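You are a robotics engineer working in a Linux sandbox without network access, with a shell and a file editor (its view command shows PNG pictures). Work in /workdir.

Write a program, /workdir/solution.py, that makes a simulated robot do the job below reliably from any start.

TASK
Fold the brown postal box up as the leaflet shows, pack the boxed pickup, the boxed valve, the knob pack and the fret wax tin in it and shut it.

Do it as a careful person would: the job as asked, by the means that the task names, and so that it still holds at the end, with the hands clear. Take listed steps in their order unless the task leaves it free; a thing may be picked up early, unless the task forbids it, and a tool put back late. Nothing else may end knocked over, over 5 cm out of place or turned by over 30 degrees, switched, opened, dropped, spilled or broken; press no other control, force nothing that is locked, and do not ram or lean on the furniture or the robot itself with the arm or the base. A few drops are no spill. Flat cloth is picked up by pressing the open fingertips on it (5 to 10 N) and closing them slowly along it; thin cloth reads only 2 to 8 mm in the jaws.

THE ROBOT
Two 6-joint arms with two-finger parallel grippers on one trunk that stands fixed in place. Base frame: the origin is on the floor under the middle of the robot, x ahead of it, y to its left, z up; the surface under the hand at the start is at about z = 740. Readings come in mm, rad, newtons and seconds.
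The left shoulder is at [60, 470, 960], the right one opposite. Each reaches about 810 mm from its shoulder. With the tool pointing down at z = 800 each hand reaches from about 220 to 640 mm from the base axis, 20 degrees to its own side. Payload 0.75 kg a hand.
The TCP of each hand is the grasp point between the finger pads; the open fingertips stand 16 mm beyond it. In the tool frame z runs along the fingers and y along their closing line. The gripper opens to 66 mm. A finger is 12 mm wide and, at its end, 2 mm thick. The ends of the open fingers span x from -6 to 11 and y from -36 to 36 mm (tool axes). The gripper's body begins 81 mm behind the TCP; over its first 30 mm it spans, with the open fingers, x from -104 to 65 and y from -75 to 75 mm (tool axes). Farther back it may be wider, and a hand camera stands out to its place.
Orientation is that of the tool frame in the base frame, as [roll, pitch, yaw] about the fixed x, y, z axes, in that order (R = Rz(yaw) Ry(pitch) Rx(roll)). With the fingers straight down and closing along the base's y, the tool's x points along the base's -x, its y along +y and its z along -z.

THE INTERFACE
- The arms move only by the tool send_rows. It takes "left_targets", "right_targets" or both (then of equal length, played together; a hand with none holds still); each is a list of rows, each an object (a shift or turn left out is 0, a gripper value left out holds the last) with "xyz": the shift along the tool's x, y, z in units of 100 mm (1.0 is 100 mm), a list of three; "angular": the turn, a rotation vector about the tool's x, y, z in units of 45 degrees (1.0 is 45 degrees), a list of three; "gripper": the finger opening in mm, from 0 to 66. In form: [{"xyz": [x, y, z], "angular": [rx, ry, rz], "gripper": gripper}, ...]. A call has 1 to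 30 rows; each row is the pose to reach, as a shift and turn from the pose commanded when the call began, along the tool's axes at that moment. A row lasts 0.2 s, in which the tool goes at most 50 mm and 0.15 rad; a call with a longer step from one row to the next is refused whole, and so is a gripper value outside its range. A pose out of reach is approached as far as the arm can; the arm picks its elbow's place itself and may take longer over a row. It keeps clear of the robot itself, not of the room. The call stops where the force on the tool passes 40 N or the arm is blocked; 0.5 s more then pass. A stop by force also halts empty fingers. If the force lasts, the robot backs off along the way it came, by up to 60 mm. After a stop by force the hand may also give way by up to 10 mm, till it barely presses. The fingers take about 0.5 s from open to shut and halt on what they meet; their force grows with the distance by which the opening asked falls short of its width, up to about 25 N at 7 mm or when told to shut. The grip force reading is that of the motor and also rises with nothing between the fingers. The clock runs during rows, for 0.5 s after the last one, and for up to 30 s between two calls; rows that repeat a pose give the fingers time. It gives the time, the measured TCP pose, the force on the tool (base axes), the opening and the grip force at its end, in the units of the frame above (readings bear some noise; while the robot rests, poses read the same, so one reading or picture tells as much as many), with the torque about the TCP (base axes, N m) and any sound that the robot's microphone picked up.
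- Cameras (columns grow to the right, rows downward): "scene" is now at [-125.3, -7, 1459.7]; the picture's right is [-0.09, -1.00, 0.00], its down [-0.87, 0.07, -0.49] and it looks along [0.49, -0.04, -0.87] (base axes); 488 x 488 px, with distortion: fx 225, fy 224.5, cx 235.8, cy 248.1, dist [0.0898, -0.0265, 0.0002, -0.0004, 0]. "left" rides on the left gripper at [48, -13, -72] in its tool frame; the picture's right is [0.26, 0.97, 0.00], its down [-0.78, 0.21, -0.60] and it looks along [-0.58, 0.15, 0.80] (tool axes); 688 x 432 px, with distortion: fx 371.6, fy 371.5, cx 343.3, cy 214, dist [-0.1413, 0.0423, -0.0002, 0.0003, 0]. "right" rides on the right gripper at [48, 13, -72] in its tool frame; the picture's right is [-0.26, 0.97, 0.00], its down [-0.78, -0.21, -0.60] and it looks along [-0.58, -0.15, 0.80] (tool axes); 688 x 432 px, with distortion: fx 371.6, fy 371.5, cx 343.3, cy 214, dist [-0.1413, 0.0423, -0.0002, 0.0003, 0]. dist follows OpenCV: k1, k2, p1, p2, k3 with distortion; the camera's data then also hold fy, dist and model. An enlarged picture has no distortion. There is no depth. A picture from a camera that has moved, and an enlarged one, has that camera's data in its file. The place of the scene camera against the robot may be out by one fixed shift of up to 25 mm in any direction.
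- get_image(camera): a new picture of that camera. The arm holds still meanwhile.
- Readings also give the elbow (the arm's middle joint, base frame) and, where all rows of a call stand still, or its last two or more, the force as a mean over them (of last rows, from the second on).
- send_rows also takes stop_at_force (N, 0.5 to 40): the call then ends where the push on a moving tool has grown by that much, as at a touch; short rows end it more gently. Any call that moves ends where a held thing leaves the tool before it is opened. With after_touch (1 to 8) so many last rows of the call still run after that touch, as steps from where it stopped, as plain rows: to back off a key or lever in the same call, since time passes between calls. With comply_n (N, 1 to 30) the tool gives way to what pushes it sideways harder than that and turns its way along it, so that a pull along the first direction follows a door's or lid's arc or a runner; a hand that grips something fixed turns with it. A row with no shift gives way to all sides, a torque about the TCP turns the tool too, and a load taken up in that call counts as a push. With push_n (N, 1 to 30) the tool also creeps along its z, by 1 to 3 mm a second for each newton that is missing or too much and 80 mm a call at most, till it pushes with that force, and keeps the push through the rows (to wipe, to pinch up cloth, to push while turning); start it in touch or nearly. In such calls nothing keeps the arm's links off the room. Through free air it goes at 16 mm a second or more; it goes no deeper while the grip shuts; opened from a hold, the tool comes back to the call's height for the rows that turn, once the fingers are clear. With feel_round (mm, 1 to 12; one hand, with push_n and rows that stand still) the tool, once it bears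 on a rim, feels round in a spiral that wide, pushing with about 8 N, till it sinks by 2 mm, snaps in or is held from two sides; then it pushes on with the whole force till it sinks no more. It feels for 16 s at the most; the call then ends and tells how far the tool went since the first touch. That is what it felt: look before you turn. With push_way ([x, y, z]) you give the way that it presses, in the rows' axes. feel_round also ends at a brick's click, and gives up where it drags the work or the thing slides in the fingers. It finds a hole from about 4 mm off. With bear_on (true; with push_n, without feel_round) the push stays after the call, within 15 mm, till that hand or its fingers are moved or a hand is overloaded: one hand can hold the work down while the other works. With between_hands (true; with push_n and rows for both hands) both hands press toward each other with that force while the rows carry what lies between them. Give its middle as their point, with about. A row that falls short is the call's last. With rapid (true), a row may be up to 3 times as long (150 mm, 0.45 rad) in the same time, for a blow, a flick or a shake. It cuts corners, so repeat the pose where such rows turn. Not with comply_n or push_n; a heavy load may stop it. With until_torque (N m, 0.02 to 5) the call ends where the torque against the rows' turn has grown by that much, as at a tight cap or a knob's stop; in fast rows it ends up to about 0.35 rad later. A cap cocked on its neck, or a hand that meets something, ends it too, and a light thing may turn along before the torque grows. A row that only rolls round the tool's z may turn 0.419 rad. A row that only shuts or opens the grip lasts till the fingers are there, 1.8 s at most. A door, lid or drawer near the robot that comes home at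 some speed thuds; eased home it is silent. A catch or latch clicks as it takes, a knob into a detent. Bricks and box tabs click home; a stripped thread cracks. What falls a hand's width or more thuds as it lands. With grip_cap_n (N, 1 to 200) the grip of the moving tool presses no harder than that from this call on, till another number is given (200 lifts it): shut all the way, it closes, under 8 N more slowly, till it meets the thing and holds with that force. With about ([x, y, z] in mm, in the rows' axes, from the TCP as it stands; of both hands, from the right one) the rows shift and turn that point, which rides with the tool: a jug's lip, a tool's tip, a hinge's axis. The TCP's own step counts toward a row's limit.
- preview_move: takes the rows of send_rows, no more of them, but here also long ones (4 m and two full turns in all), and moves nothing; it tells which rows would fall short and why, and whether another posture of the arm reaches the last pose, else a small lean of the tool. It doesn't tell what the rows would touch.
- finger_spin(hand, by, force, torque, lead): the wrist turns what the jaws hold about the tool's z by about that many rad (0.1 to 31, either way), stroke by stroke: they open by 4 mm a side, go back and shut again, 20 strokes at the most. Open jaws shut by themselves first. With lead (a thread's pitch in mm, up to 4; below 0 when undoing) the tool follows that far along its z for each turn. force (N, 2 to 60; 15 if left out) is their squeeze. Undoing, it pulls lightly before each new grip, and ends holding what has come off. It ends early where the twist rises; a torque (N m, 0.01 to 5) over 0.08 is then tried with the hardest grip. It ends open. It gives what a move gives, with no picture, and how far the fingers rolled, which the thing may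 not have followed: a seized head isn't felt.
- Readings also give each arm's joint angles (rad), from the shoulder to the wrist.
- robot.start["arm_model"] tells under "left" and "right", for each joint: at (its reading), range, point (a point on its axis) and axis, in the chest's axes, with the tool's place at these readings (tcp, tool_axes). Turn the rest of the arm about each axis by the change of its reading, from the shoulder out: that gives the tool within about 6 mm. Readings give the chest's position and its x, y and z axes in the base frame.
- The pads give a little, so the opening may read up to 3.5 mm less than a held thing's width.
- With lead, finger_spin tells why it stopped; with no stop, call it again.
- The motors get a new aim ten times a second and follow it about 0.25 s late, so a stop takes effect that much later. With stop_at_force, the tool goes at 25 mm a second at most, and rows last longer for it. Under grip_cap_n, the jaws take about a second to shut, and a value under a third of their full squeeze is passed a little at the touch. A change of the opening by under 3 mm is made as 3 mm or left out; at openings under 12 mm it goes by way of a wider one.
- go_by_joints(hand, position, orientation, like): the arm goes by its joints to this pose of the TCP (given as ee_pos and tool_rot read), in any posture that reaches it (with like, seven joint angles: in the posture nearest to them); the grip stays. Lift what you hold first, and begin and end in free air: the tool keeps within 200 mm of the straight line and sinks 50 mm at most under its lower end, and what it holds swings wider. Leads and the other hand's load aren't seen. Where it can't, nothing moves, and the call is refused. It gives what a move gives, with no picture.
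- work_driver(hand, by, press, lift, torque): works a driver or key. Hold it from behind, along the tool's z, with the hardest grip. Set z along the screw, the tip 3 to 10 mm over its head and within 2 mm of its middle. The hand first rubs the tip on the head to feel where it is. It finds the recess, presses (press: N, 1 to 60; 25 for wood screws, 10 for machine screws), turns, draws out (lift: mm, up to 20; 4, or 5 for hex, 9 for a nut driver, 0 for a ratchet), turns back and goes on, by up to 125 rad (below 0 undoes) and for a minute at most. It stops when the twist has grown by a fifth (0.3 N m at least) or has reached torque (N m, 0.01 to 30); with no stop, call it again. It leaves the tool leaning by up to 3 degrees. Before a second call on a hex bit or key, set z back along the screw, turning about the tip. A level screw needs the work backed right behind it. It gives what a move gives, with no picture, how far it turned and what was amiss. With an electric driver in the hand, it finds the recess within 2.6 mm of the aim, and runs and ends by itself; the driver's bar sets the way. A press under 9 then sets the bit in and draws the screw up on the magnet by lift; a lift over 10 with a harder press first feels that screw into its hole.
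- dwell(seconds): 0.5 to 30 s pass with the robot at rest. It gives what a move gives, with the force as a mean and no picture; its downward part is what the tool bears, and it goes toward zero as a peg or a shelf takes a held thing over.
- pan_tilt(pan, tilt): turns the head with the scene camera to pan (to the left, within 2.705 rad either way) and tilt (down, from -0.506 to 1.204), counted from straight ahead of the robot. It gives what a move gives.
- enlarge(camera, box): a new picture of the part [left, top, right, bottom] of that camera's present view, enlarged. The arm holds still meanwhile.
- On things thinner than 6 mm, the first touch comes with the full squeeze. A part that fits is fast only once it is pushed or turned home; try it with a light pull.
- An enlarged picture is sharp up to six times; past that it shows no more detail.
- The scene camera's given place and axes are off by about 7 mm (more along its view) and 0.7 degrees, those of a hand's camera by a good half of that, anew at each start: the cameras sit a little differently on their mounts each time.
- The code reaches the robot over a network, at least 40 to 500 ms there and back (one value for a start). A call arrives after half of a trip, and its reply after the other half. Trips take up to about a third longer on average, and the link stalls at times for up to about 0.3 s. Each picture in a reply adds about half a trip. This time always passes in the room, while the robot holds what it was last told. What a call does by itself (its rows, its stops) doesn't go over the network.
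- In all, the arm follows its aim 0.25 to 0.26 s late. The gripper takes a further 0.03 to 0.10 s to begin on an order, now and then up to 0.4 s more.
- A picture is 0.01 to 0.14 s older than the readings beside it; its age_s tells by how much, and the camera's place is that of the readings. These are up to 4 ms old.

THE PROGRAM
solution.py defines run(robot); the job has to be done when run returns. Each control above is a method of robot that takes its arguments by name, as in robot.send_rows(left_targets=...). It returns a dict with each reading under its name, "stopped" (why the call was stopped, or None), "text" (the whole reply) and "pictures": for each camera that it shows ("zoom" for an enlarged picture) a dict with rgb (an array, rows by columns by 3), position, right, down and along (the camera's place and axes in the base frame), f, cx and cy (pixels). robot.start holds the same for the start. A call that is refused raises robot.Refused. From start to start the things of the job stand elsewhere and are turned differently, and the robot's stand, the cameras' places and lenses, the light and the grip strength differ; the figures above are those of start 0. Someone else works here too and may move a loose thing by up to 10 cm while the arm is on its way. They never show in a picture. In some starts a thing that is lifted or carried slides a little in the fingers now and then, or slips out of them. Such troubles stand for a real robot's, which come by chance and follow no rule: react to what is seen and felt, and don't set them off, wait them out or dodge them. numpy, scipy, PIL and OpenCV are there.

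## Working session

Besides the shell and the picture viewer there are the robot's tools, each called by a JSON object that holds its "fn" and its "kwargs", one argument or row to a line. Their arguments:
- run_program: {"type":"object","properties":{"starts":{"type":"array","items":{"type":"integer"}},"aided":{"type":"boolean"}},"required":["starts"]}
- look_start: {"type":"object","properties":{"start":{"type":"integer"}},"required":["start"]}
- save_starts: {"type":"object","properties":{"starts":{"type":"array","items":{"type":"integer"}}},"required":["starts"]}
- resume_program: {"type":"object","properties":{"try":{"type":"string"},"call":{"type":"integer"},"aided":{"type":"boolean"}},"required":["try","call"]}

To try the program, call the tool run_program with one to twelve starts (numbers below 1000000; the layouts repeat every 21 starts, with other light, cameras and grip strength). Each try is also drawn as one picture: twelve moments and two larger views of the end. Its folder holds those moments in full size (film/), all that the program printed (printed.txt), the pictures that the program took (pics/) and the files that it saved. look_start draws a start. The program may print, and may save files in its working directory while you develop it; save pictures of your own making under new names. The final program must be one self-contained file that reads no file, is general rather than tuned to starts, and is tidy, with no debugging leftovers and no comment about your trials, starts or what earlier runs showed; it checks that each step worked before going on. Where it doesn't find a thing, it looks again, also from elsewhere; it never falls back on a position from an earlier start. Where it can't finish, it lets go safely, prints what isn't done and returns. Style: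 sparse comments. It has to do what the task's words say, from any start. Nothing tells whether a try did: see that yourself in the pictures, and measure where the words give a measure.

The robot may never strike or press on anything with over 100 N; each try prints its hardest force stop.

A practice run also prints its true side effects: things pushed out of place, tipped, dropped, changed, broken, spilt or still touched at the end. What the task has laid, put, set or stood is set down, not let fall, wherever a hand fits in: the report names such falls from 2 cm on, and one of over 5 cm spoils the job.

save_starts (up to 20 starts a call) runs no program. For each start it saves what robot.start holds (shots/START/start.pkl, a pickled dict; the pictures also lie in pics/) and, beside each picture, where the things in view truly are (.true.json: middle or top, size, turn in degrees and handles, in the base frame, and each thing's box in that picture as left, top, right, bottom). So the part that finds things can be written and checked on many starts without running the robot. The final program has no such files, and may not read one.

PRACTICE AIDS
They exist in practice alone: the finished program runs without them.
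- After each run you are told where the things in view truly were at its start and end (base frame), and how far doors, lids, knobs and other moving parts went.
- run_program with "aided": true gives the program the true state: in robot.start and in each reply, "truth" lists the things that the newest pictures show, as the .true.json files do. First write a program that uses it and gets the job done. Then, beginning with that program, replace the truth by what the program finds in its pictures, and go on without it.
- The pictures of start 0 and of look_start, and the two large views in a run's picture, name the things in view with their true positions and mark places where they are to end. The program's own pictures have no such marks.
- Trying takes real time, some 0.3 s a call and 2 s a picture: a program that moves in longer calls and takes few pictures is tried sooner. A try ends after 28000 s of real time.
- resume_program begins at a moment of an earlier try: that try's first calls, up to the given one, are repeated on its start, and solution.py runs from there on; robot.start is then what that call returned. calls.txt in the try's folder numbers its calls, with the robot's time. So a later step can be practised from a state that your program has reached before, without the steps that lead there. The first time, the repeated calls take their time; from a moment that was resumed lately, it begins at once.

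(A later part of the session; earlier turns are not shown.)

```bash
cd /workdir; ls dev; ls runs | tail -5
```

```text
RES.py
a10.py
a11.py
a12.py
a13.py
a3.py
a4.py
a5.py
a6.py
a7.py
a8.py
a9.py
aid.py
b.sh
cal.pkl
cals.py
clear.py
core.py
e1.py
e2.py
e3.py
e4.py
e5.py
e6.py
e7.py
e8.py
f0.py
f1.py
fake.py
g1.py
g2.py
geo.py
kin.py
lib0.py
mont.py
obs.pkl
outline.py
rect.py
res.py
rig2.py
top.py
027_start0
028_start0
029_start0
030_start0
031_start0
```

```bash
cd /workdir/dev; cat core.py geo.py aid.py
```

```text
import numpy as np, cv2, pickle
from scipy.spatial.transform import Rotation as Rot
np.set_printoptions(precision=1, suppress=True, linewidth=170)
HANDS=('left','right')
def rpy(v): return Rot.from_euler('xyz', v).as_matrix()
def to_rpy(R): return Rot.from_matrix(R).as_euler('xyz')
def rv(R): return Rot.from_matrix(R).as_rotvec()
def rot(v): return cv2.Rodrigues(np.array(v,float))[0]
def unit(v): v=np.asarray(v,float); return v/np.linalg.norm(v)
def frame(z,y):
    z=unit(z); y=np.asarray(y,float); y=unit(y-z*(y@z)); return np.column_stack([np.cross(y,z),y,z])
def sind(a): return np.sin(np.radians(a))
def cosd(a): return np.cos(np.radians(a))
DOWN=frame([0,0,-1],[0,1,0])
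USED=[0,1,3,4,5,6]
KP=np.array([135,300,250,60,60,14.])
class Chain:
    def __init__(s,model,err=np.zeros(12)):
        chest=np.array([0,0,960.]); pt=np.array(model['point'])[USED]+chest; Q=rot(err[9:12])
        place=lambda p:(p-pt[1])@Q.T+pt[1]+err[6:9]
        s.at=np.array(model['at'])[USED]-err[:6]; s.lim=np.array(model['range'])[USED]
        s.pt=place(pt); s.ax=np.array([Q@unit(model['axis'][i]) for i in USED])
        s.p0=place(np.array(model['tcp'])+chest)
        U,_,V=np.linalg.svd(np.array(model['tool_axes']).T); s.R0=Q@U@V
    def fk(s,q,full=False):
        R=np.eye(3); t=np.zeros(3); pts=[]; axs=[]
        for a,o,d in zip(s.ax,s.pt,q-s.at):
            pts.append(R@o+t); axs.append(R@a)
            Q=rot(a*d); t=t+R@(o-Q@o); R=R@Q
        p=R@s.p0+t
        if not full: return p,R@s.R0
        pts=np.array(pts); axs=np.array(axs)
        return p,R@s.R0,np.vstack([np.cross(axs,p-pts).T,axs.T]),pts
    def ik(s,p,R,q,n=40):
        q=np.array(q,float); W=np.array([1,1,1,200,200,200.])
        for _ in range(n):
            a,A,J,_=s.fk(q,True); e=np.r_[p-a,rv(R@A.T)]*W
            if e@e<1e-4: break
            J=J*W[:,None]; d=np.linalg.solve(J.T@J+np.eye(6)*(1+0.02*min(e@e,1e4)),J.T@e)
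            q=np.clip(q+d*min(1,0.5/np.abs(d).max()),s.lim[:,0],s.lim[:,1])
        return q,np.sqrt(e@e)
def qof(r,h): return np.array(r[h+'_joint angles'])[USED]
class Pose:
    """tool point `at` (tool axes) lies at p; F: force that it is to exert"""
    def __init__(s,p,R,grip=None,at=(0,0,0),F=(0,0,0)):
        s.p=np.array(p,float); s.R=R; s.grip=grip; s.at=np.array(at,float); s.F=np.array(F,float)
    @property
    def tcp(s): return s.p-s.R@s.at
    def but(s,d=0,**kw):
        x=Pose(**{**vars(s),**kw}); x.p=x.p+d; return x
class Arm:
    def __init__(s,name,start):
        s.name=name; s.model=start['arm_model'][name]; s.nom=Chain(s.model); s.set(np.zeros(18))
        s.qd=qof(start,name); s.cmd=s.nom.fk(s.qd); s.off=np.zeros(6); s.des=Pose(*s.ch.fk(s.qd),66.)
    def set(s,err): s.err=np.array(err,float); s.ch=Chain(s.model,s.err)
    def band(s,q):
        p,R,J,pts=s.nom.fk(q,True); ax=J[3:].T
        lev=lambda j,c: np.cross(c-pts[j],[0,0,-1])@ax[j]/1000
        hand=(pts[4]+p)/2
        g3,g4=-0.06*lev(3,hand),-0.045*lev(4,hand)
        up=np.array([0.0027,-0.0012,0.001,0.005+g3,0.0043+g4,0.003])
        dn=np.array([-0.0037,-0.0205-0.07*lev(1,pts[2])-0.013*lev(1,pts[4]),-0.0137,-0.002+g3,-0.0036+g4,-0.006])
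        return dn,up
    def aim(s,w):
        q,e=s.ch.ik(w.tcp,w.R,s.qd)
        if e>3: raise RuntimeError(f'IK MISS {s.name} {w.p} {e:.1f} {np.round(q,2).tolist()}')
        s.off=np.clip(s.off+8*(q-s.qd),*s.band(q)); s.qd=q; s.des=w
        J=s.ch.fk(q,True)[2]; tau=J.T@np.r_[w.F,np.cross(w.R@w.at,w.F)]/1000
        return s.nom.fk(q+s.off+tau/KP)
    def posture(s,p,R):
        w=np.asarray(p)-200*R[:,2]; sh=s.ch.pt[1]; sg=1 if s.name=='right' else -1
        q=np.array([sg*np.arctan2(w[1]-sh[1],w[0]-sh[0]),0.5,1.3,0,1.2,0]); best=None
        for q6 in (0,1.6,-1.6):
            q[5]=q6; x,e=s.ch.ik(p,R,q); c=e+abs(x[3])+(5 if x[4]<0 else 0)
            if best is None or c<best[0]: best=(c,x,e)
        return best[1:]
    def camera(s,c,q):
        p0,R0=s.nom.fk(q); p1,R1=s.ch.fk(q); T=R1@rot(s.err[15:])@R0.T
        return dict(c,position=p1+R1@(R0.T@(c['position']-p0)+s.err[12:15]),**{k:T@c[k] for k in('right','down','along')})
class Rig:
    def __init__(s,robot):
        s.r=robot; s.last=robot.start; s.n=0; s.log=[]; s.arm={h:Arm(h,robot.start) for h in HANDS}
    def call(s,name,**kw):
        r=getattr(s.r,name)(**kw); s.n+=1
        if 'left_ee_pos' in r: s.last=r
        s.log.append((s.n,name,kw,r,{h:vars(s.arm[h].des) for h in HANDS}))
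        return r
    def meas(s,h,at=(0,0,0)):
        p,R=s.arm[h].ch.fk(qof(s.last,h)); return p+R@np.array(at,float),R
    def force(s,h): return np.array(s.last[h+'_ft_force'])
    def sync(s,h):
        a=s.arm[h]; a.qd=qof(s.last,h); p,R=s.meas(h,a.des.at); a.des=a.des.but(p=p,R=R,F=(0,0,0))
        qc,_=a.nom.ik(*a.cmd,a.qd); a.off=np.clip(qc-a.qd,*a.band(a.qd))
    def joints(s,h,p,R,**kw):
        r=s.call('go_by_joints',hand=h,position=[float(x) for x in p],orientation=[float(x) for x in to_rpy(R)],**kw)
        s.arm[h].cmd=(np.array(p,float),R); s.sync(h); return r
    def move(s,step=25.,turn=0.1,hold=0,**kw):
        ways={h:kw.pop(h) for h in HANDS if h in kw}
        ways={h:(w if isinstance(w,list) else [w]) for h,w in ways.items()}; rows={h:[] for h in ways}
        for i in range(max(len(w) for w in ways.values())):
            legs={}
            for h,w in ways.items():
                a,b=s.arm[h].des,w[min(i,len(w)-1)]
                legs[h]=(a.but(p=a.tcp+a.R@b.at,at=b.at),b if b.grip is not None else b.but(grip=a.grip))
            k=int(np.ceil(max(max(1,np.linalg.norm(b.p-a.p)/step,np.linalg.norm(rv(a.R.T@b.R))/turn,np.linalg.norm(b.F-a.F)/6) for a,b in legs.values())-1e-6))
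            for h,(a,b) in legs.items():
                w=rv(a.R.T@b.R)
                for t in np.arange(1,k+1)/k:
                    x=Pose(a.p+(b.p-a.p)*t,a.R@rot(w*t),a.grip+(b.grip-a.grip)*t,b.at,a.F+(b.F-a.F)*t)
                    rows[h].append((*s.arm[h].aim(x),x.grip))
        fine={h:[] for h in rows}
        for i in range(len(next(iter(rows.values())))):
            legs={h:(fine[h][-1] if i else s.arm[h].cmd,rows[h][i]) for h in rows}
            k=int(max(max(np.linalg.norm(b[0]-a[0])/48,np.linalg.norm(rv(a[1].T@b[1]))/.145) for a,b in legs.values()))+1
            for h,(a,b) in legs.items(): fine[h]+=[(a[0]+(b[0]-a[0])*t,a[1]@rot(rv(a[1].T@b[1])*t),b[2]) for t in np.arange(1,k+1)/k]
        rows=fine
        for h in rows: rows[h]+=[rows[h][-1]]*hold
        for a in range(0,len(next(iter(rows.values()))),30):
            args={}
            for h in rows:
                p0,R0=s.arm[h].cmd
                args[h+'_targets']=[{'xyz':(R0.T@(p-p0)/100).tolist(),'angular':(rv(R0.T@R)/(np.pi/4)).tolist(),'gripper':float(np.clip(g,0,66))} for p,R,g in rows[h][a:a+30]]
                s.arm[h].cmd=rows[h][a:a+30][-1][:2]
            r=s.call('send_rows',**args,**kw)
            x=[t for t in r['text'].split('\n') if not t.startswith(('stops so','left_','right_','t:','chest','head','left joints','right joints'))]
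            if x: print('NOTE',s.n,x)
            if r['stopped']:
                raise RuntimeError('STOP '+r['stopped'])
                for h in rows: s.arm[h].cmd=s.arm[h].nom.fk(qof(r,h)); s.sync(h)
                break
        return r
    def transit(s,**kw):
        ways={}
        for h in HANDS:
            if h in kw:
                t=kw.pop(h); a=s.arm[h]; q,e=a.posture(t.tcp,t.R)
                if e>2: raise RuntimeError(f'unreachable {h} {t.p} {e}')
                ways[h]=(a,q,t)
        n=max(int(np.abs(q-a.qd).max()/0.07)+1 for a,q,t in ways.values())
        return s.move(**{h:[Pose(*a.ch.fk(a.qd+(q-a.qd)*k/n),t.grip) for k in range(1,n)]+[t] for h,(a,q,t) in ways.items()},step=36,turn=0.125,**kw)
    def zoom(s,p,half):
        c=s.scene; u=project(c,np.array([p],float))[0]; w=half*c['f']/np.linalg.norm(np.array(p)-c['position'])
        return s.call('enlarge',camera='scene',box=[int(round(x)) for x in (u[0]-w,u[1]-w,u[0]+w,u[1]+w)])['pictures']['zoom']
    def look(s,cam='scene'):
        c=s.call('get_image',camera=cam)['pictures'][cam]
        if cam=='scene': s.scene=c
        return c
def project(c,P):
    Rc=np.array([c['right'],c['down'],c['along']]); q=(np.asarray(P,float)-c['position'])@Rc.T
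    x=q[...,0]/q[...,2]; y=q[...,1]/q[...,2]
    if 'dist' in c:
        k1,k2,p1,p2,k3=c['dist']; r2=x*x+y*y; k=1+r2*(k1+r2*(k2+r2*k3))
        x,y=x*k+2*p1*x*y+p2*(r2+2*x*x),y*k+p1*(r2+2*y*y)+2*p2*x*y
    return np.stack([c['f']*x+c['cx'],c.get('fy',c['f'])*y+c['cy']],-1)
class Box:
    """X: away from the robot, Y: toward the lid, Z: up"""
    def __init__(s,c,yaw):
        s.c=np.array([c[0],c[1],740.]); s.yaw=yaw; s.R=rot([0,0,yaw]); s.sg=1 if np.cos(yaw)>0 else -1; s.R[:,0]*=s.sg
        s.front,s.back=('right','left')[::s.sg]
    def p(s,x,y,z): return s.c+s.R@np.array([x,y,z],float)
    def d(s,x,y,z): return s.R@np.array([x,y,z],float)
    def local(s,p): return (np.asarray(p)-s.c)@s.R
    def tool(s,spin=0,lean=0,tilt=0):
        """spin: bearing of the camera side from +Y toward +X; lean: wrist toward the camera side; tilt: wrist toward 90 degrees further on"""
        M=rot([0,0,-np.radians(spin)])@rot([0,np.radians(tilt),0])@rot([-np.radians(lean),0,0])
        z,x=s.R@M@[0,0,-1],s.R@M@[0,1,0]
        return np.column_stack([x,np.cross(z,x),z])
def finger(R,way,gap=66,x=None,back=0):
    return np.array([np.clip(2-30*R[2,0],-4,8) if x is None else x,np.sign(R[:,1]@way)*gap/2,16-back])
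CARD=2.9
def both(half): return half+[(-x,y) for x,y in half[::-1]]
def panels():
    """name: parent, a point of its crease, the way it lies from there, outline"""
    P={'base':(None,(0,0),(0,1),both([(96.6,-81.6),(96.6,81.7)])),
       'front':('base',(0,-81.6),(0,-1),both([(98,-81.6),(98,-134.4)])),
       'top':('front',(0,-134.4),(0,-1),both([(94.5,-134.4),(94.2,-141.4)])),
       'inner':('top',(0,-141.4),(0,-1),both([(94.2,-141.4),(91.7,-193.4),(72,-193.4),(70,-196.3),(38,-196.3),(36,-193.4)])),
       'back':('base',(0,81.7),(0,1),both([(99.3,81.7),(99.3,134.7)])),
       'lid':('back',(0,134.7),(0,1),both([(92.4,134.7),(92.4,287.5)])),
       'flap':('lid',(0,287.5),(0,1),both([(87,287.5),(75,332.1)]))}
    for s in (-1,1):
        m=lambda pts,t=1:[(s*x,t*y) for x,y in pts]
        P['side',s]=('base',(s*96.6,0),(s,0),m([(96.6,-78.2),(149.7,-78.2),(149.7,78.2),(96.6,78.2)]))
        P['wing',s]=('lid',(s*91.8,0),(s,0),m([(92.4,140.6),(100.3,141.9),(109.6,148.2),(118.9,158.3),(127.9,172.5),(136.6,189.7),(136.6,263.2),(92.4,280.4)]))
        for t in (-1,1): P['ear',s,t]=(('side',s),(0,t*78.2),(0,t),m([(99.3,78.2),(148,78.2),(148,118),(137,138.3),(99.3,138.3)],t))
    return P
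PANELS=panels()
def placed(name,angles):
    """turn and shift that take a panel from the flat blank to its folded place, in box axes"""
    parent,(x,y),(u,v),_=PANELS[name]
    if parent is None: return np.eye(3),np.zeros(3)
    R,t=placed(parent,angles); Q=rot(np.radians(angles.get(name,0))*np.array([v,-u,0.])); o=np.array([x,y,CARD/2])
    return R@Q,t+R@(o-Q@o)
def spot(name,angles,x,y,z=CARD/2):
    R,t=placed(name,angles); return R@np.array([x,y,z],float)+t
SHORT={'left side':'Ls','right side':'Rs','left front ear':'Lfe','right front ear':'Rfe','left back ear':'Lbe','right back ear':'Rbe','front wall':'fw','wall top':'wt','inner wall':'iw','back wall':'bw','lid':'lid','left lid wing':'Lw','right lid wing':'Rw','lid flap':'fl'}
HIDE=set()
def truth(r): return {t['name'].replace('brown postal box ',''):t for t in r.get('truth',[])}
def tstr(r):
    t=truth(r); b=t.get('brown postal box')
    return ("box=%.0f,%.0f,%.0f,%.0f,%.0f "%(*b['centre'],b['yaw'],b['tilt']) if b else '')+' '.join(f"{v}={t[k]['now']:.0f}" for k,v in SHORT.items() if k in t and abs(t[k]['now'])>0.5 and v not in HIDE)
def exact_box(th):
    b=th['brown postal box']; loc={'left side':(-96.6,0),'right side':(96.6,0),'front wall':(0,-81.6),'back wall':(0,81.7)}
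    if all(abs(th[k]['now'])<2 for k in('back wall','lid') if k in th): loc.update({'lid':(0,134.7),'lid flap':(0,287.5),'left lid wing':(-91.8,211.4),'right lid wing':(91.8,211.4)})
    A=np.array([(0,0)]+[v for k,v in loc.items() if k in th]); Z=np.array([b['centre'][:2]]+[th[k]['pivot'][:2] for k in loc if k in th])
    a,z=(A-A.mean(0))@[1,1j],(Z-Z.mean(0))@[1,1j]; yaw=np.angle((z*a.conj()).sum())
    return Box(Z.mean(0)-rot([0,0,yaw])[:2,:2]@A.mean(0),yaw)
def show(g,h,tag='',B=None):
    w=g.arm[h].des; p,R=g.meas(h,w.at); M=np.eye(3) if B is None else B.R.T
    print(f"[{g.n}] {tag} {h[0]} p={M@(p-(0 if B is None else B.c))} d={M@(p-w.p)} F={np.round(M@g.force(h)).astype(int)} g={g.last[h+'_grip_width']} {tstr(g.last)}")
def guarded(f):
    def run(robot):
        g=Rig(robot)
        pickle.dump({k:v for k,v in robot.start.items() if k!='pictures'},open('start.pkl','wb'))
        try: f(robot,g)
        except RuntimeError as e: print("ERR",e)
        finally: pickle.dump(g.log,open('log.pkl','wb'))
    return run
def staged(stages):
    @guarded
    def run(robot,g):
        first=0; g.ang={}
        if RES:
            first=RES['stage']; g.n=RES['n']; g.ang=RES['ang']
            for h in HANDS:
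                a=g.arm[h]; d=RES[h]; a.set(d['err']); a.qd=np.array(d['qd']); a.off=np.array(d['off']); a.cmd=tuple(map(np.array,d['cmd'])); a.des=Pose(**{k:np.array(v) if k!='grip' else v for k,v in d['des'].items()})
            g.look()
        snaps={}
        for i,f in enumerate(stages):
            if i<first: continue
            L=lambda v:np.asarray(v).tolist()
            snaps[i]=dict(stage=i,n=g.n,ang=dict(g.ang),**{h:dict(err=L(a.err),qd=L(a.qd),off=L(a.off),cmd=[L(x) for x in a.cmd],des={k:L(v) for k,v in vars(a.des).items()}) for h,a in g.arm.items()})
            pickle.dump(snaps,open('snaps.pkl','wb')); print('== stage',i,f.__name__,'call',g.n)
            f(g)
    return run
def done(g): pass
def relook(g):
    g.look()
    if not getattr(g.r,'fake',False) is True or not hasattr(g,'B'): g.B=exact_box(truth(g.last))
    return g.B
```

```bash
cd /workdir/dev; cat f0.py f1.py; cat RES.py | cut -c1-600; cat res.py; cat b.sh
```

```text
UP=np.array([0,0,1.])
def go(g,h,P,z=100):
    a=g.arm[h].des; top=lambda w:w.but([0,0,max(0,740+z-w.p[2])],F=(0,0,0))
    g.move(**{h:[top(a),top(P)]}); return g.move(**{h:P})
def shoulder_spin(g,h,p):
    d=g.B.local(g.arm[h].ch.pt[1])-g.B.local(p); return np.degrees(np.arctan2(d[0],d[1]))
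def pin(g,h,x,y,f=10):
    B=g.B; R=B.tool(-90,0,43 if h==B.back else -40); P=Pose(B.p(x,y,3),R,0,[2,-2*np.sign(R[2,1]),16])
    go(g,h,P.but([0,0,8])); g.move(**{h:[P,P.but(F=[0,0,-f])]},step=3,hold=1)
def unpin(g,h,up=70):
    P=g.arm[h].des.but(F=[0,0,0]); g.move(**{h:[P,P.but([0,0,4]),P.but([0,0,up])]})
def park(g,h):
    B=g.B; t=1 if h==B.back else -1; go(g,h,Pose(B.p(0,t*210,130),B.tool(-90,0,t*15)))
def drag(g,T):
    B=g.B; W={}
    for h,y in ((B.front,-40),(B.back,210)):
        x=np.clip(T.c[0]-B.p(0,y,0)[0],-60,60); R=T.tool(-90,0,30 if h==B.back else -30)
        W[h]=(x,y,Pose(B.p(x,y,3),R,0,[2,-2*np.sign(R[2,1]),16]))
    g.transit(**{h:w[2].but([0,0,90]) for h,w in W.items()}); g.move(**{h:w[2].but([0,0,8]) for h,w in W.items()})
    g.move(**{h:[w[2],w[2].but(F=[0,0,-6])] for h,w in W.items()},step=3,hold=1)
    turn=(T.yaw-B.yaw+np.pi)%(2*np.pi)-np.pi; m0,m1=B.p(0,70,0),T.p(0,70,0); way={h:[] for h in W}
    for t in np.linspace(0,1,6)[1:]:
        M=Box([0,0],B.yaw+turn*t); M.c=m0+(m1-m0)*t-M.d(0,70,0)
        for h,(x,y,P) in W.items(): way[h].append(P.but(p=M.p(x,y,3),F=[0,0,-6]))
    g.move(**way,step=8,hold=1)
    g.move(**{h:[w[-1].but(F=[0,0,0]),w[-1].but([0,0,5],F=[0,0,0]),w[-1].but([0,0,70],F=[0,0,0])] for h,w in way.items()})
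    if g.r.fake is True if hasattr(type(g.r),'fake') else False: g.B=T
def scoop(g,h,other,hinge,out,r,tool,N=9,top=44,gap=60):
    """lift an edge that lies r from its crease by pushing on it with the inside of an open finger"""
    R=tool(0); at=finger(R,out,gap); P=g.arm[other].des; arc=lambda th,r:hinge+r*(out*cosd(th)+UP*sind(th))
    go(g,h,Pose(arc(0,r+6)+8*UP,R,gap,at))
    for attempt in range(5):
        W=Pose(arc(0,r+6),R,gap,at); E=W.but(p=arc(0,r))
        g.move(**{h:[W,W.but(F=-4*UP),E.but(F=-4*UP),E.but(F=-N*out-4*UP)],other:[P,P.but(F=-18*UP),P.but(F=-18*UP),P.but(F=-18*UP+out*N*.8)]},step=3,hold=1); show(g,h,'edge',g.B)
        hinge=hinge+out*((g.meas(h,at)[0]-hinge)@out-r)
        g.move(**{h:[W.but(p=arc(th,r),R=tool(max(0,th-7)),F=-N*(arc(th,1)-hinge)+2*(arc(th+90,1)-hinge)) for th in (3,6,10,*np.linspace(15,top,7))]},step=5,turn=.06)
        d=g.meas(h,at)[0]-hinge; show(g,h,f'r={np.hypot(d@out,d[2]):.1f} a={np.degrees(np.arctan2(d[2],d@out)):.0f}',g.B)
        held=g.last[h+'_grip_width']>gap+.6 or hasattr(type(g.r),'fake'); T=g.arm[h].des.but(F=[0,0,0])
        g.move(**{h:[T.but(p=arc(top,r+3)),T.but(p=arc(top-5,r+9)),W.but(p=arc(top-18,r+12)),W.but(p=arc(8,r+9))],other:P},step=8,turn=.06)
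        if held: return W
    raise RuntimeError('scoop')
def side(g,s):
    B=relook(g); F,L=B.front,B.back; y=-45
    R=lambda a:B.tool(180,24+a/5,6-a*.7) if s<0 else B.tool(180,44-a*.3,a*.7-3)
    pin(g,L,-72 if s>0 else 58,50); W=scoop(g,F,L,B.p(s*96.6,15,0),B.d(s,0,0),53,R)
    W=W.but(R=B.tool(180,18,8) if s<0 else B.tool(180,40,-5)); W.at=finger(W.R,B.d(s,0,0),60)
    B=relook(g); arc=lambda th,r,e=0,dz=0:W.but(p=B.p(s*(96.6+r*cosd(th)+e*sind(th)),y,1.5+r*sind(th)-e*cosd(th)+dz))
    g.move(**{F:[arc(8,62)]+[arc(th,53,0,-11) for th in (15,25,35,45,55,65)]+[arc(th,42,1.5) for th in (80,95,110,125,137)]},step=7,hold=1); show(g,F,'over',B)
    th=137
    for i in range(6):
        th+=np.clip(2*(B.local(g.meas(F,W.at)[0])[2]-22.3),-8,10); g.move(**{F:arc(th,42,1.5)},step=4,hold=12); show(g,F,int(th),B)
    g.ang['side',s]=85
    g.move(**{F:[arc(th,42,1.5) for th in (145,125,105,85)]+[W.but(p=B.p(s*(100+60),y,42))]},step=12,hold=1); g.move(**{F:W.but(p=B.p(s*140,y,44))}); show(g,F,'rest',B); park(g,F); unpin(g,L)
def nudge(g,h,s):
    B=g.B; R=B.tool(180 if h==B.front else 0,25 if s<0 else 38); y=-30 if h==B.front else 30
    at=lambda x:Pose(B.p(s*x,y,42),R,60,finger(R,B.d(s,0,0),60))
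    go(g,h,at(125),75); g.move(**{h:[at(106),at(98)]},step=4,hold=1); show(g,h,'nudge',B); g.move(**{h:[at(112),at(112).but([0,0,35])]}); show(g,h,'nudged',B)
def ear(g,sx,sy,over=148):
    B=relook(g); h=B.front if sy<0 else B.back; ang=dict(g.ang); ang['side',sx]=85; name=('ear',sx,sy); out=B.d(sx,0,0)
    R=B.tool(180 if sy<0 else 0,(25 if sx<0 else 38))
    def touch(a,r,z,gap,way,off=0):
        ang[name]=a; p=B.p(*spot(name,ang,sx*(96.6+z),sy*(78.2+r),-off))
        return Pose(p,R,gap,finger(R,way*out,gap))
    first=[touch(-25,42,16,52,1,6)]+[touch(a,42,16,48,1) for a in (-10,5,20,40,60,80,100)]
    go(g,h,first[0],70); g.move(**{h:first},step=7,hold=1); show(g,h,'first',B)
    g.move(**{h:[touch(a,42,16,48,1) for a in (80,60,40)]+[touch(22,46,16,56,1)]},step=12); show(g,h,'back',B); g.ang[name]=48
    second=[touch(12,46,18,60,-1)]+[touch(a,42,18,66,-1) for a in (40,60,80,100,120,135,over)]
    ang[name]=0; wall=B.p(*spot(('side',sx),ang,sx*(96.6+40),0,0)); gap=(wall-second[-1].p)@out
    second.append(touch(over,42,18,gap,-1))
    go(g,h,second[0],62); g.move(**{h:second},step=7,hold=1); show(g,h,'pinch',B)
    g.call('dwell',seconds=15); g.ang[name]=88
    g.move(**{h:second[-2:2:-1]+[touch(70,44,20,66,-1)]},step=10); show(g,h,'rest',B); g.move(**{h:g.arm[h].des.but([0,0,50])})
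def s_begin(g):
    for h in HANDS: g.arm[h].set(CALS[0][h])
    g.call('pan_tilt',pan=0,tilt=0.9)
    g.joints('left',[330,200,980],DOWN); g.joints('right',[330,-250,980],DOWN); B=relook(g)
    drag(g,Box([414,-28],0)); park(g,B.front); relook(g); print(tstr(g.last))
def s_sides(g):
    side(g,1); side(g,-1)
def s_front_ears(g):
    pin(g,relook(g).back,0,58); ear(g,1,-1,152); ear(g,-1,-1,152); g.zoom(g.B.p(0,0,0),180)
def s_back_ears(g):
    B=relook(g); park(g,B.front); unpin(g,B.back); park(g,B.back); pin(g,B.front,0,-50); ear(g,-1,1); ear(g,1,1)
    nudge(g,B.back,1); nudge(g,B.back,-1); park(g,B.back); unpin(g,B.front); park(g,B.front); relook(g); print(tstr(g.last)); g.zoom(g.B.p(0,0,0),180)
def roll(B,phi,beta,r,x=0,off=0):
    return B.p(*spot('inner',{'front':phi,'top':beta/2,'inner':beta/2},x,-134.4-r,-off))
def s_front_lift(g):
    HIDE.update(('Lbe','Rbe'))
    B=relook(g); F,L=B.front,B.back; pin(g,L,0,60); out=B.d(0,-1,0)
    scoop(g,F,L,B.p(0,-138,0),out,55.4,lambda a:B.tool(-90,5,min(a,25)-8),N=8,top=52); B=relook(g); show(g,F,'scooped',B)
    R=B.tool(-90,0,-42); W=Pose(B.p(0,-200,2),R,60,finger(R,out,60))
    g.move(**{F:[g.arm[F].des.but(p=B.p(0,-204,14)),W.but(p=B.p(0,-204,14))]}); g.move(**{F:[W,W.but(p=B.p(0,-186,2))]},step=5); show(g,F,'under',B)
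    for path in (((3,14,47),(12,18,43),(25,22,42),(40,28,42),(55,33,42),(70,36,42),(82,38,42)),):
        g.move(**{F:[W.but(p=roll(B,*x)) for x in path]},step=8); show(g,F,path[-1],B)
    def held(phi,beta,gap=0,r=36):
        R=B.tool(-90,8,phi+beta-90)
        return Pose(roll(B,phi,beta,r,off=0 if gap else -1.45),R,gap,[2,np.sign(R[:,1]@out)*gap/2,16])
    g.move(**{F:[held(84,31,50,42),held(84,31,14)]},step=8); g.move(**{F:held(84,31)},hold=4); show(g,F,'held',B)
    for path in (((60,60),(35,95)),((8,127),)):
        g.move(**{F:[held(*x) for x in path]},step=6,hold=1); show(g,F,path[-1],B)
    g.call('dwell',seconds=12); g.zoom(B.p(0,-60,30),150)
    g.move(**{F:[held(18,100),held(28,76)]},step=8); show(g,F,'back',B); P=g.arm[F].des.but(grip=30)
    g.move(**{F:P},hold=2); show(g,F,'rest',B); g.ang.update(front=32,top=8,inner=62)
def s_front_roll(g):
    HIDE.update(('Lbe','Rbe'))
    B=relook(g); F,L=B.front,B.back; inward=B.d(0,1,0); R=B.tool(-90,0,-40)
    under=lambda phi,r=50,off=0:Pose(B.p(*spot('front',{'front':phi},0,-81.6-r,-off)),R,66,finger(R,-inward,66))
    def two(phi,wt,iw,tilt,r=36,slack=0):
        R=B.tool(-90,-9,-tilt); p=spot('inner',{'front':phi,'top':wt,'inner':iw},60,-141.4-r,0)
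        gap=((p[1]+81.6)*sind(phi)+p[2]*cosd(phi)+1.45)/sind(phi+tilt)+slack
        return Pose(B.p(*p),R,gap,finger(R,inward,gap))
    M=B.tool(-90,0,-12); g.move(**{F:[g.arm[F].des.but(grip=50),Pose(B.p(0,-148,26),M,66,finger(M,-inward,66)),under(18)]})
    g.move(**{F:[under(x).but(B.d(x*55/87,0,0)) for x in (35,50,62,74,82,87)]},step=7,hold=1); show(g,F,'up',B); g.ang.update(front=87)
    for path in (((87,8,62,40),(87,10,82,28)),((87,15,105,16),),((87,22,122,8),),((88,36,126,6),),((89,55,118,6),)):
        g.move(**{F:[two(*x) for x in path]},step=6,hold=1); show(g,F,path[-1],B)
        if np.linalg.norm(g.meas(F,g.arm[F].des.at)[0]-g.arm[F].des.p)>20: g.zoom(B.p(0,-60,30),150); raise RuntimeError('jam')
    g.ang.update({'front':90,'top':90,'inner':90,('side',-1):90,('side',1):90})
def s_front_seat(g):
    B=relook(g); F,L=B.front,B.back
    C=Pose(B.p(60,-78,24),B.tool(-90,-9,-6),6,[2,0,16]); g.move(**{F:C},hold=4); show(g,F,'pinch',B)
    unpin(g,L,70); R=B.tool(-90,0,68); P=Pose(B.p(-47,-75,58),R,0,[2,-6.6*np.sign(R[2,1]),6])
    g.move(**{L:[P.but(B.d(0,55,50)),P.but([0,0,20])]}); g.move(**{L:P.but([0,0,5])},step=5,hold=1); show(g,L,'over',B)
    for f in (5,12,18,25): g.move(**{L:P.but([0,0,-2],F=[0,0,-f])},step=3,hold=2); show(g,L,f,B)
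    g.zoom(B.p(0,-60,30),150); g.move(**{L:[P,P.but([0,0,30])]}); show(g,L,'off',B)
    g.move(**{F:C.but(grip=40)},hold=3); show(g,F,'open',B); g.move(**{L:P.but(B.d(0,80,60))}); park(g,L); g.move(**{F:C.but([0,0,70],grip=40)}); park(g,F); g.look(); show(g,F,'done',B); g.zoom(B.p(0,-30,30),150)
run=staged([s_begin,s_sides,s_front_ears,s_back_ears,s_front_lift,s_front_roll,s_front_seat,done])
RES={'stage': 5, 'n': 153, 'ang': {('side', 1): 85, ('side', -1): 85, ('ear', 1, -1): 88, ('ear', -1, -1): 88, ('ear', -1, 1): 88, ('ear', 1, 1): 88, 'front': 32, 'top': 8, 'inner': 62}, 'left': {'err': [-0.00808, 0.0029, 0.00279, 0.02384, -0.00408, -0.06635, -0.08945, 1.4375, -0.4449, -0.00458, -0.0027, 0.0009, -0.46745, 0.73707, 3.07135, -0.00713, 0.00101, 0.00254], 'qd': [0.7011408757562879, 0.8592199446956248, 1.4804576630055046, 1.1384391683221335, 0.6223682427095713, -0.18884622322705966], 'off': [-0.00010130731544669928, -0.0012, -0.0137, 0.007279133890309798, -0.002878466533297907, -0.
import sys,pickle
if len(sys.argv)<2: open('/workdir/dev/RES.py','w').write('RES=None\n')
else:
    s=pickle.load(open(f'/workdir/runs/{sys.argv[1]}/snaps.pkl','rb'))[int(sys.argv[2])]; print('call',s['n'])
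    open('/workdir/dev/RES.py','w').write('RES='+repr(s).replace('np.float64','float')+'\n')
#!/bin/bash
cd /workdir/dev; cat "$@" > /workdir/solution.py
```

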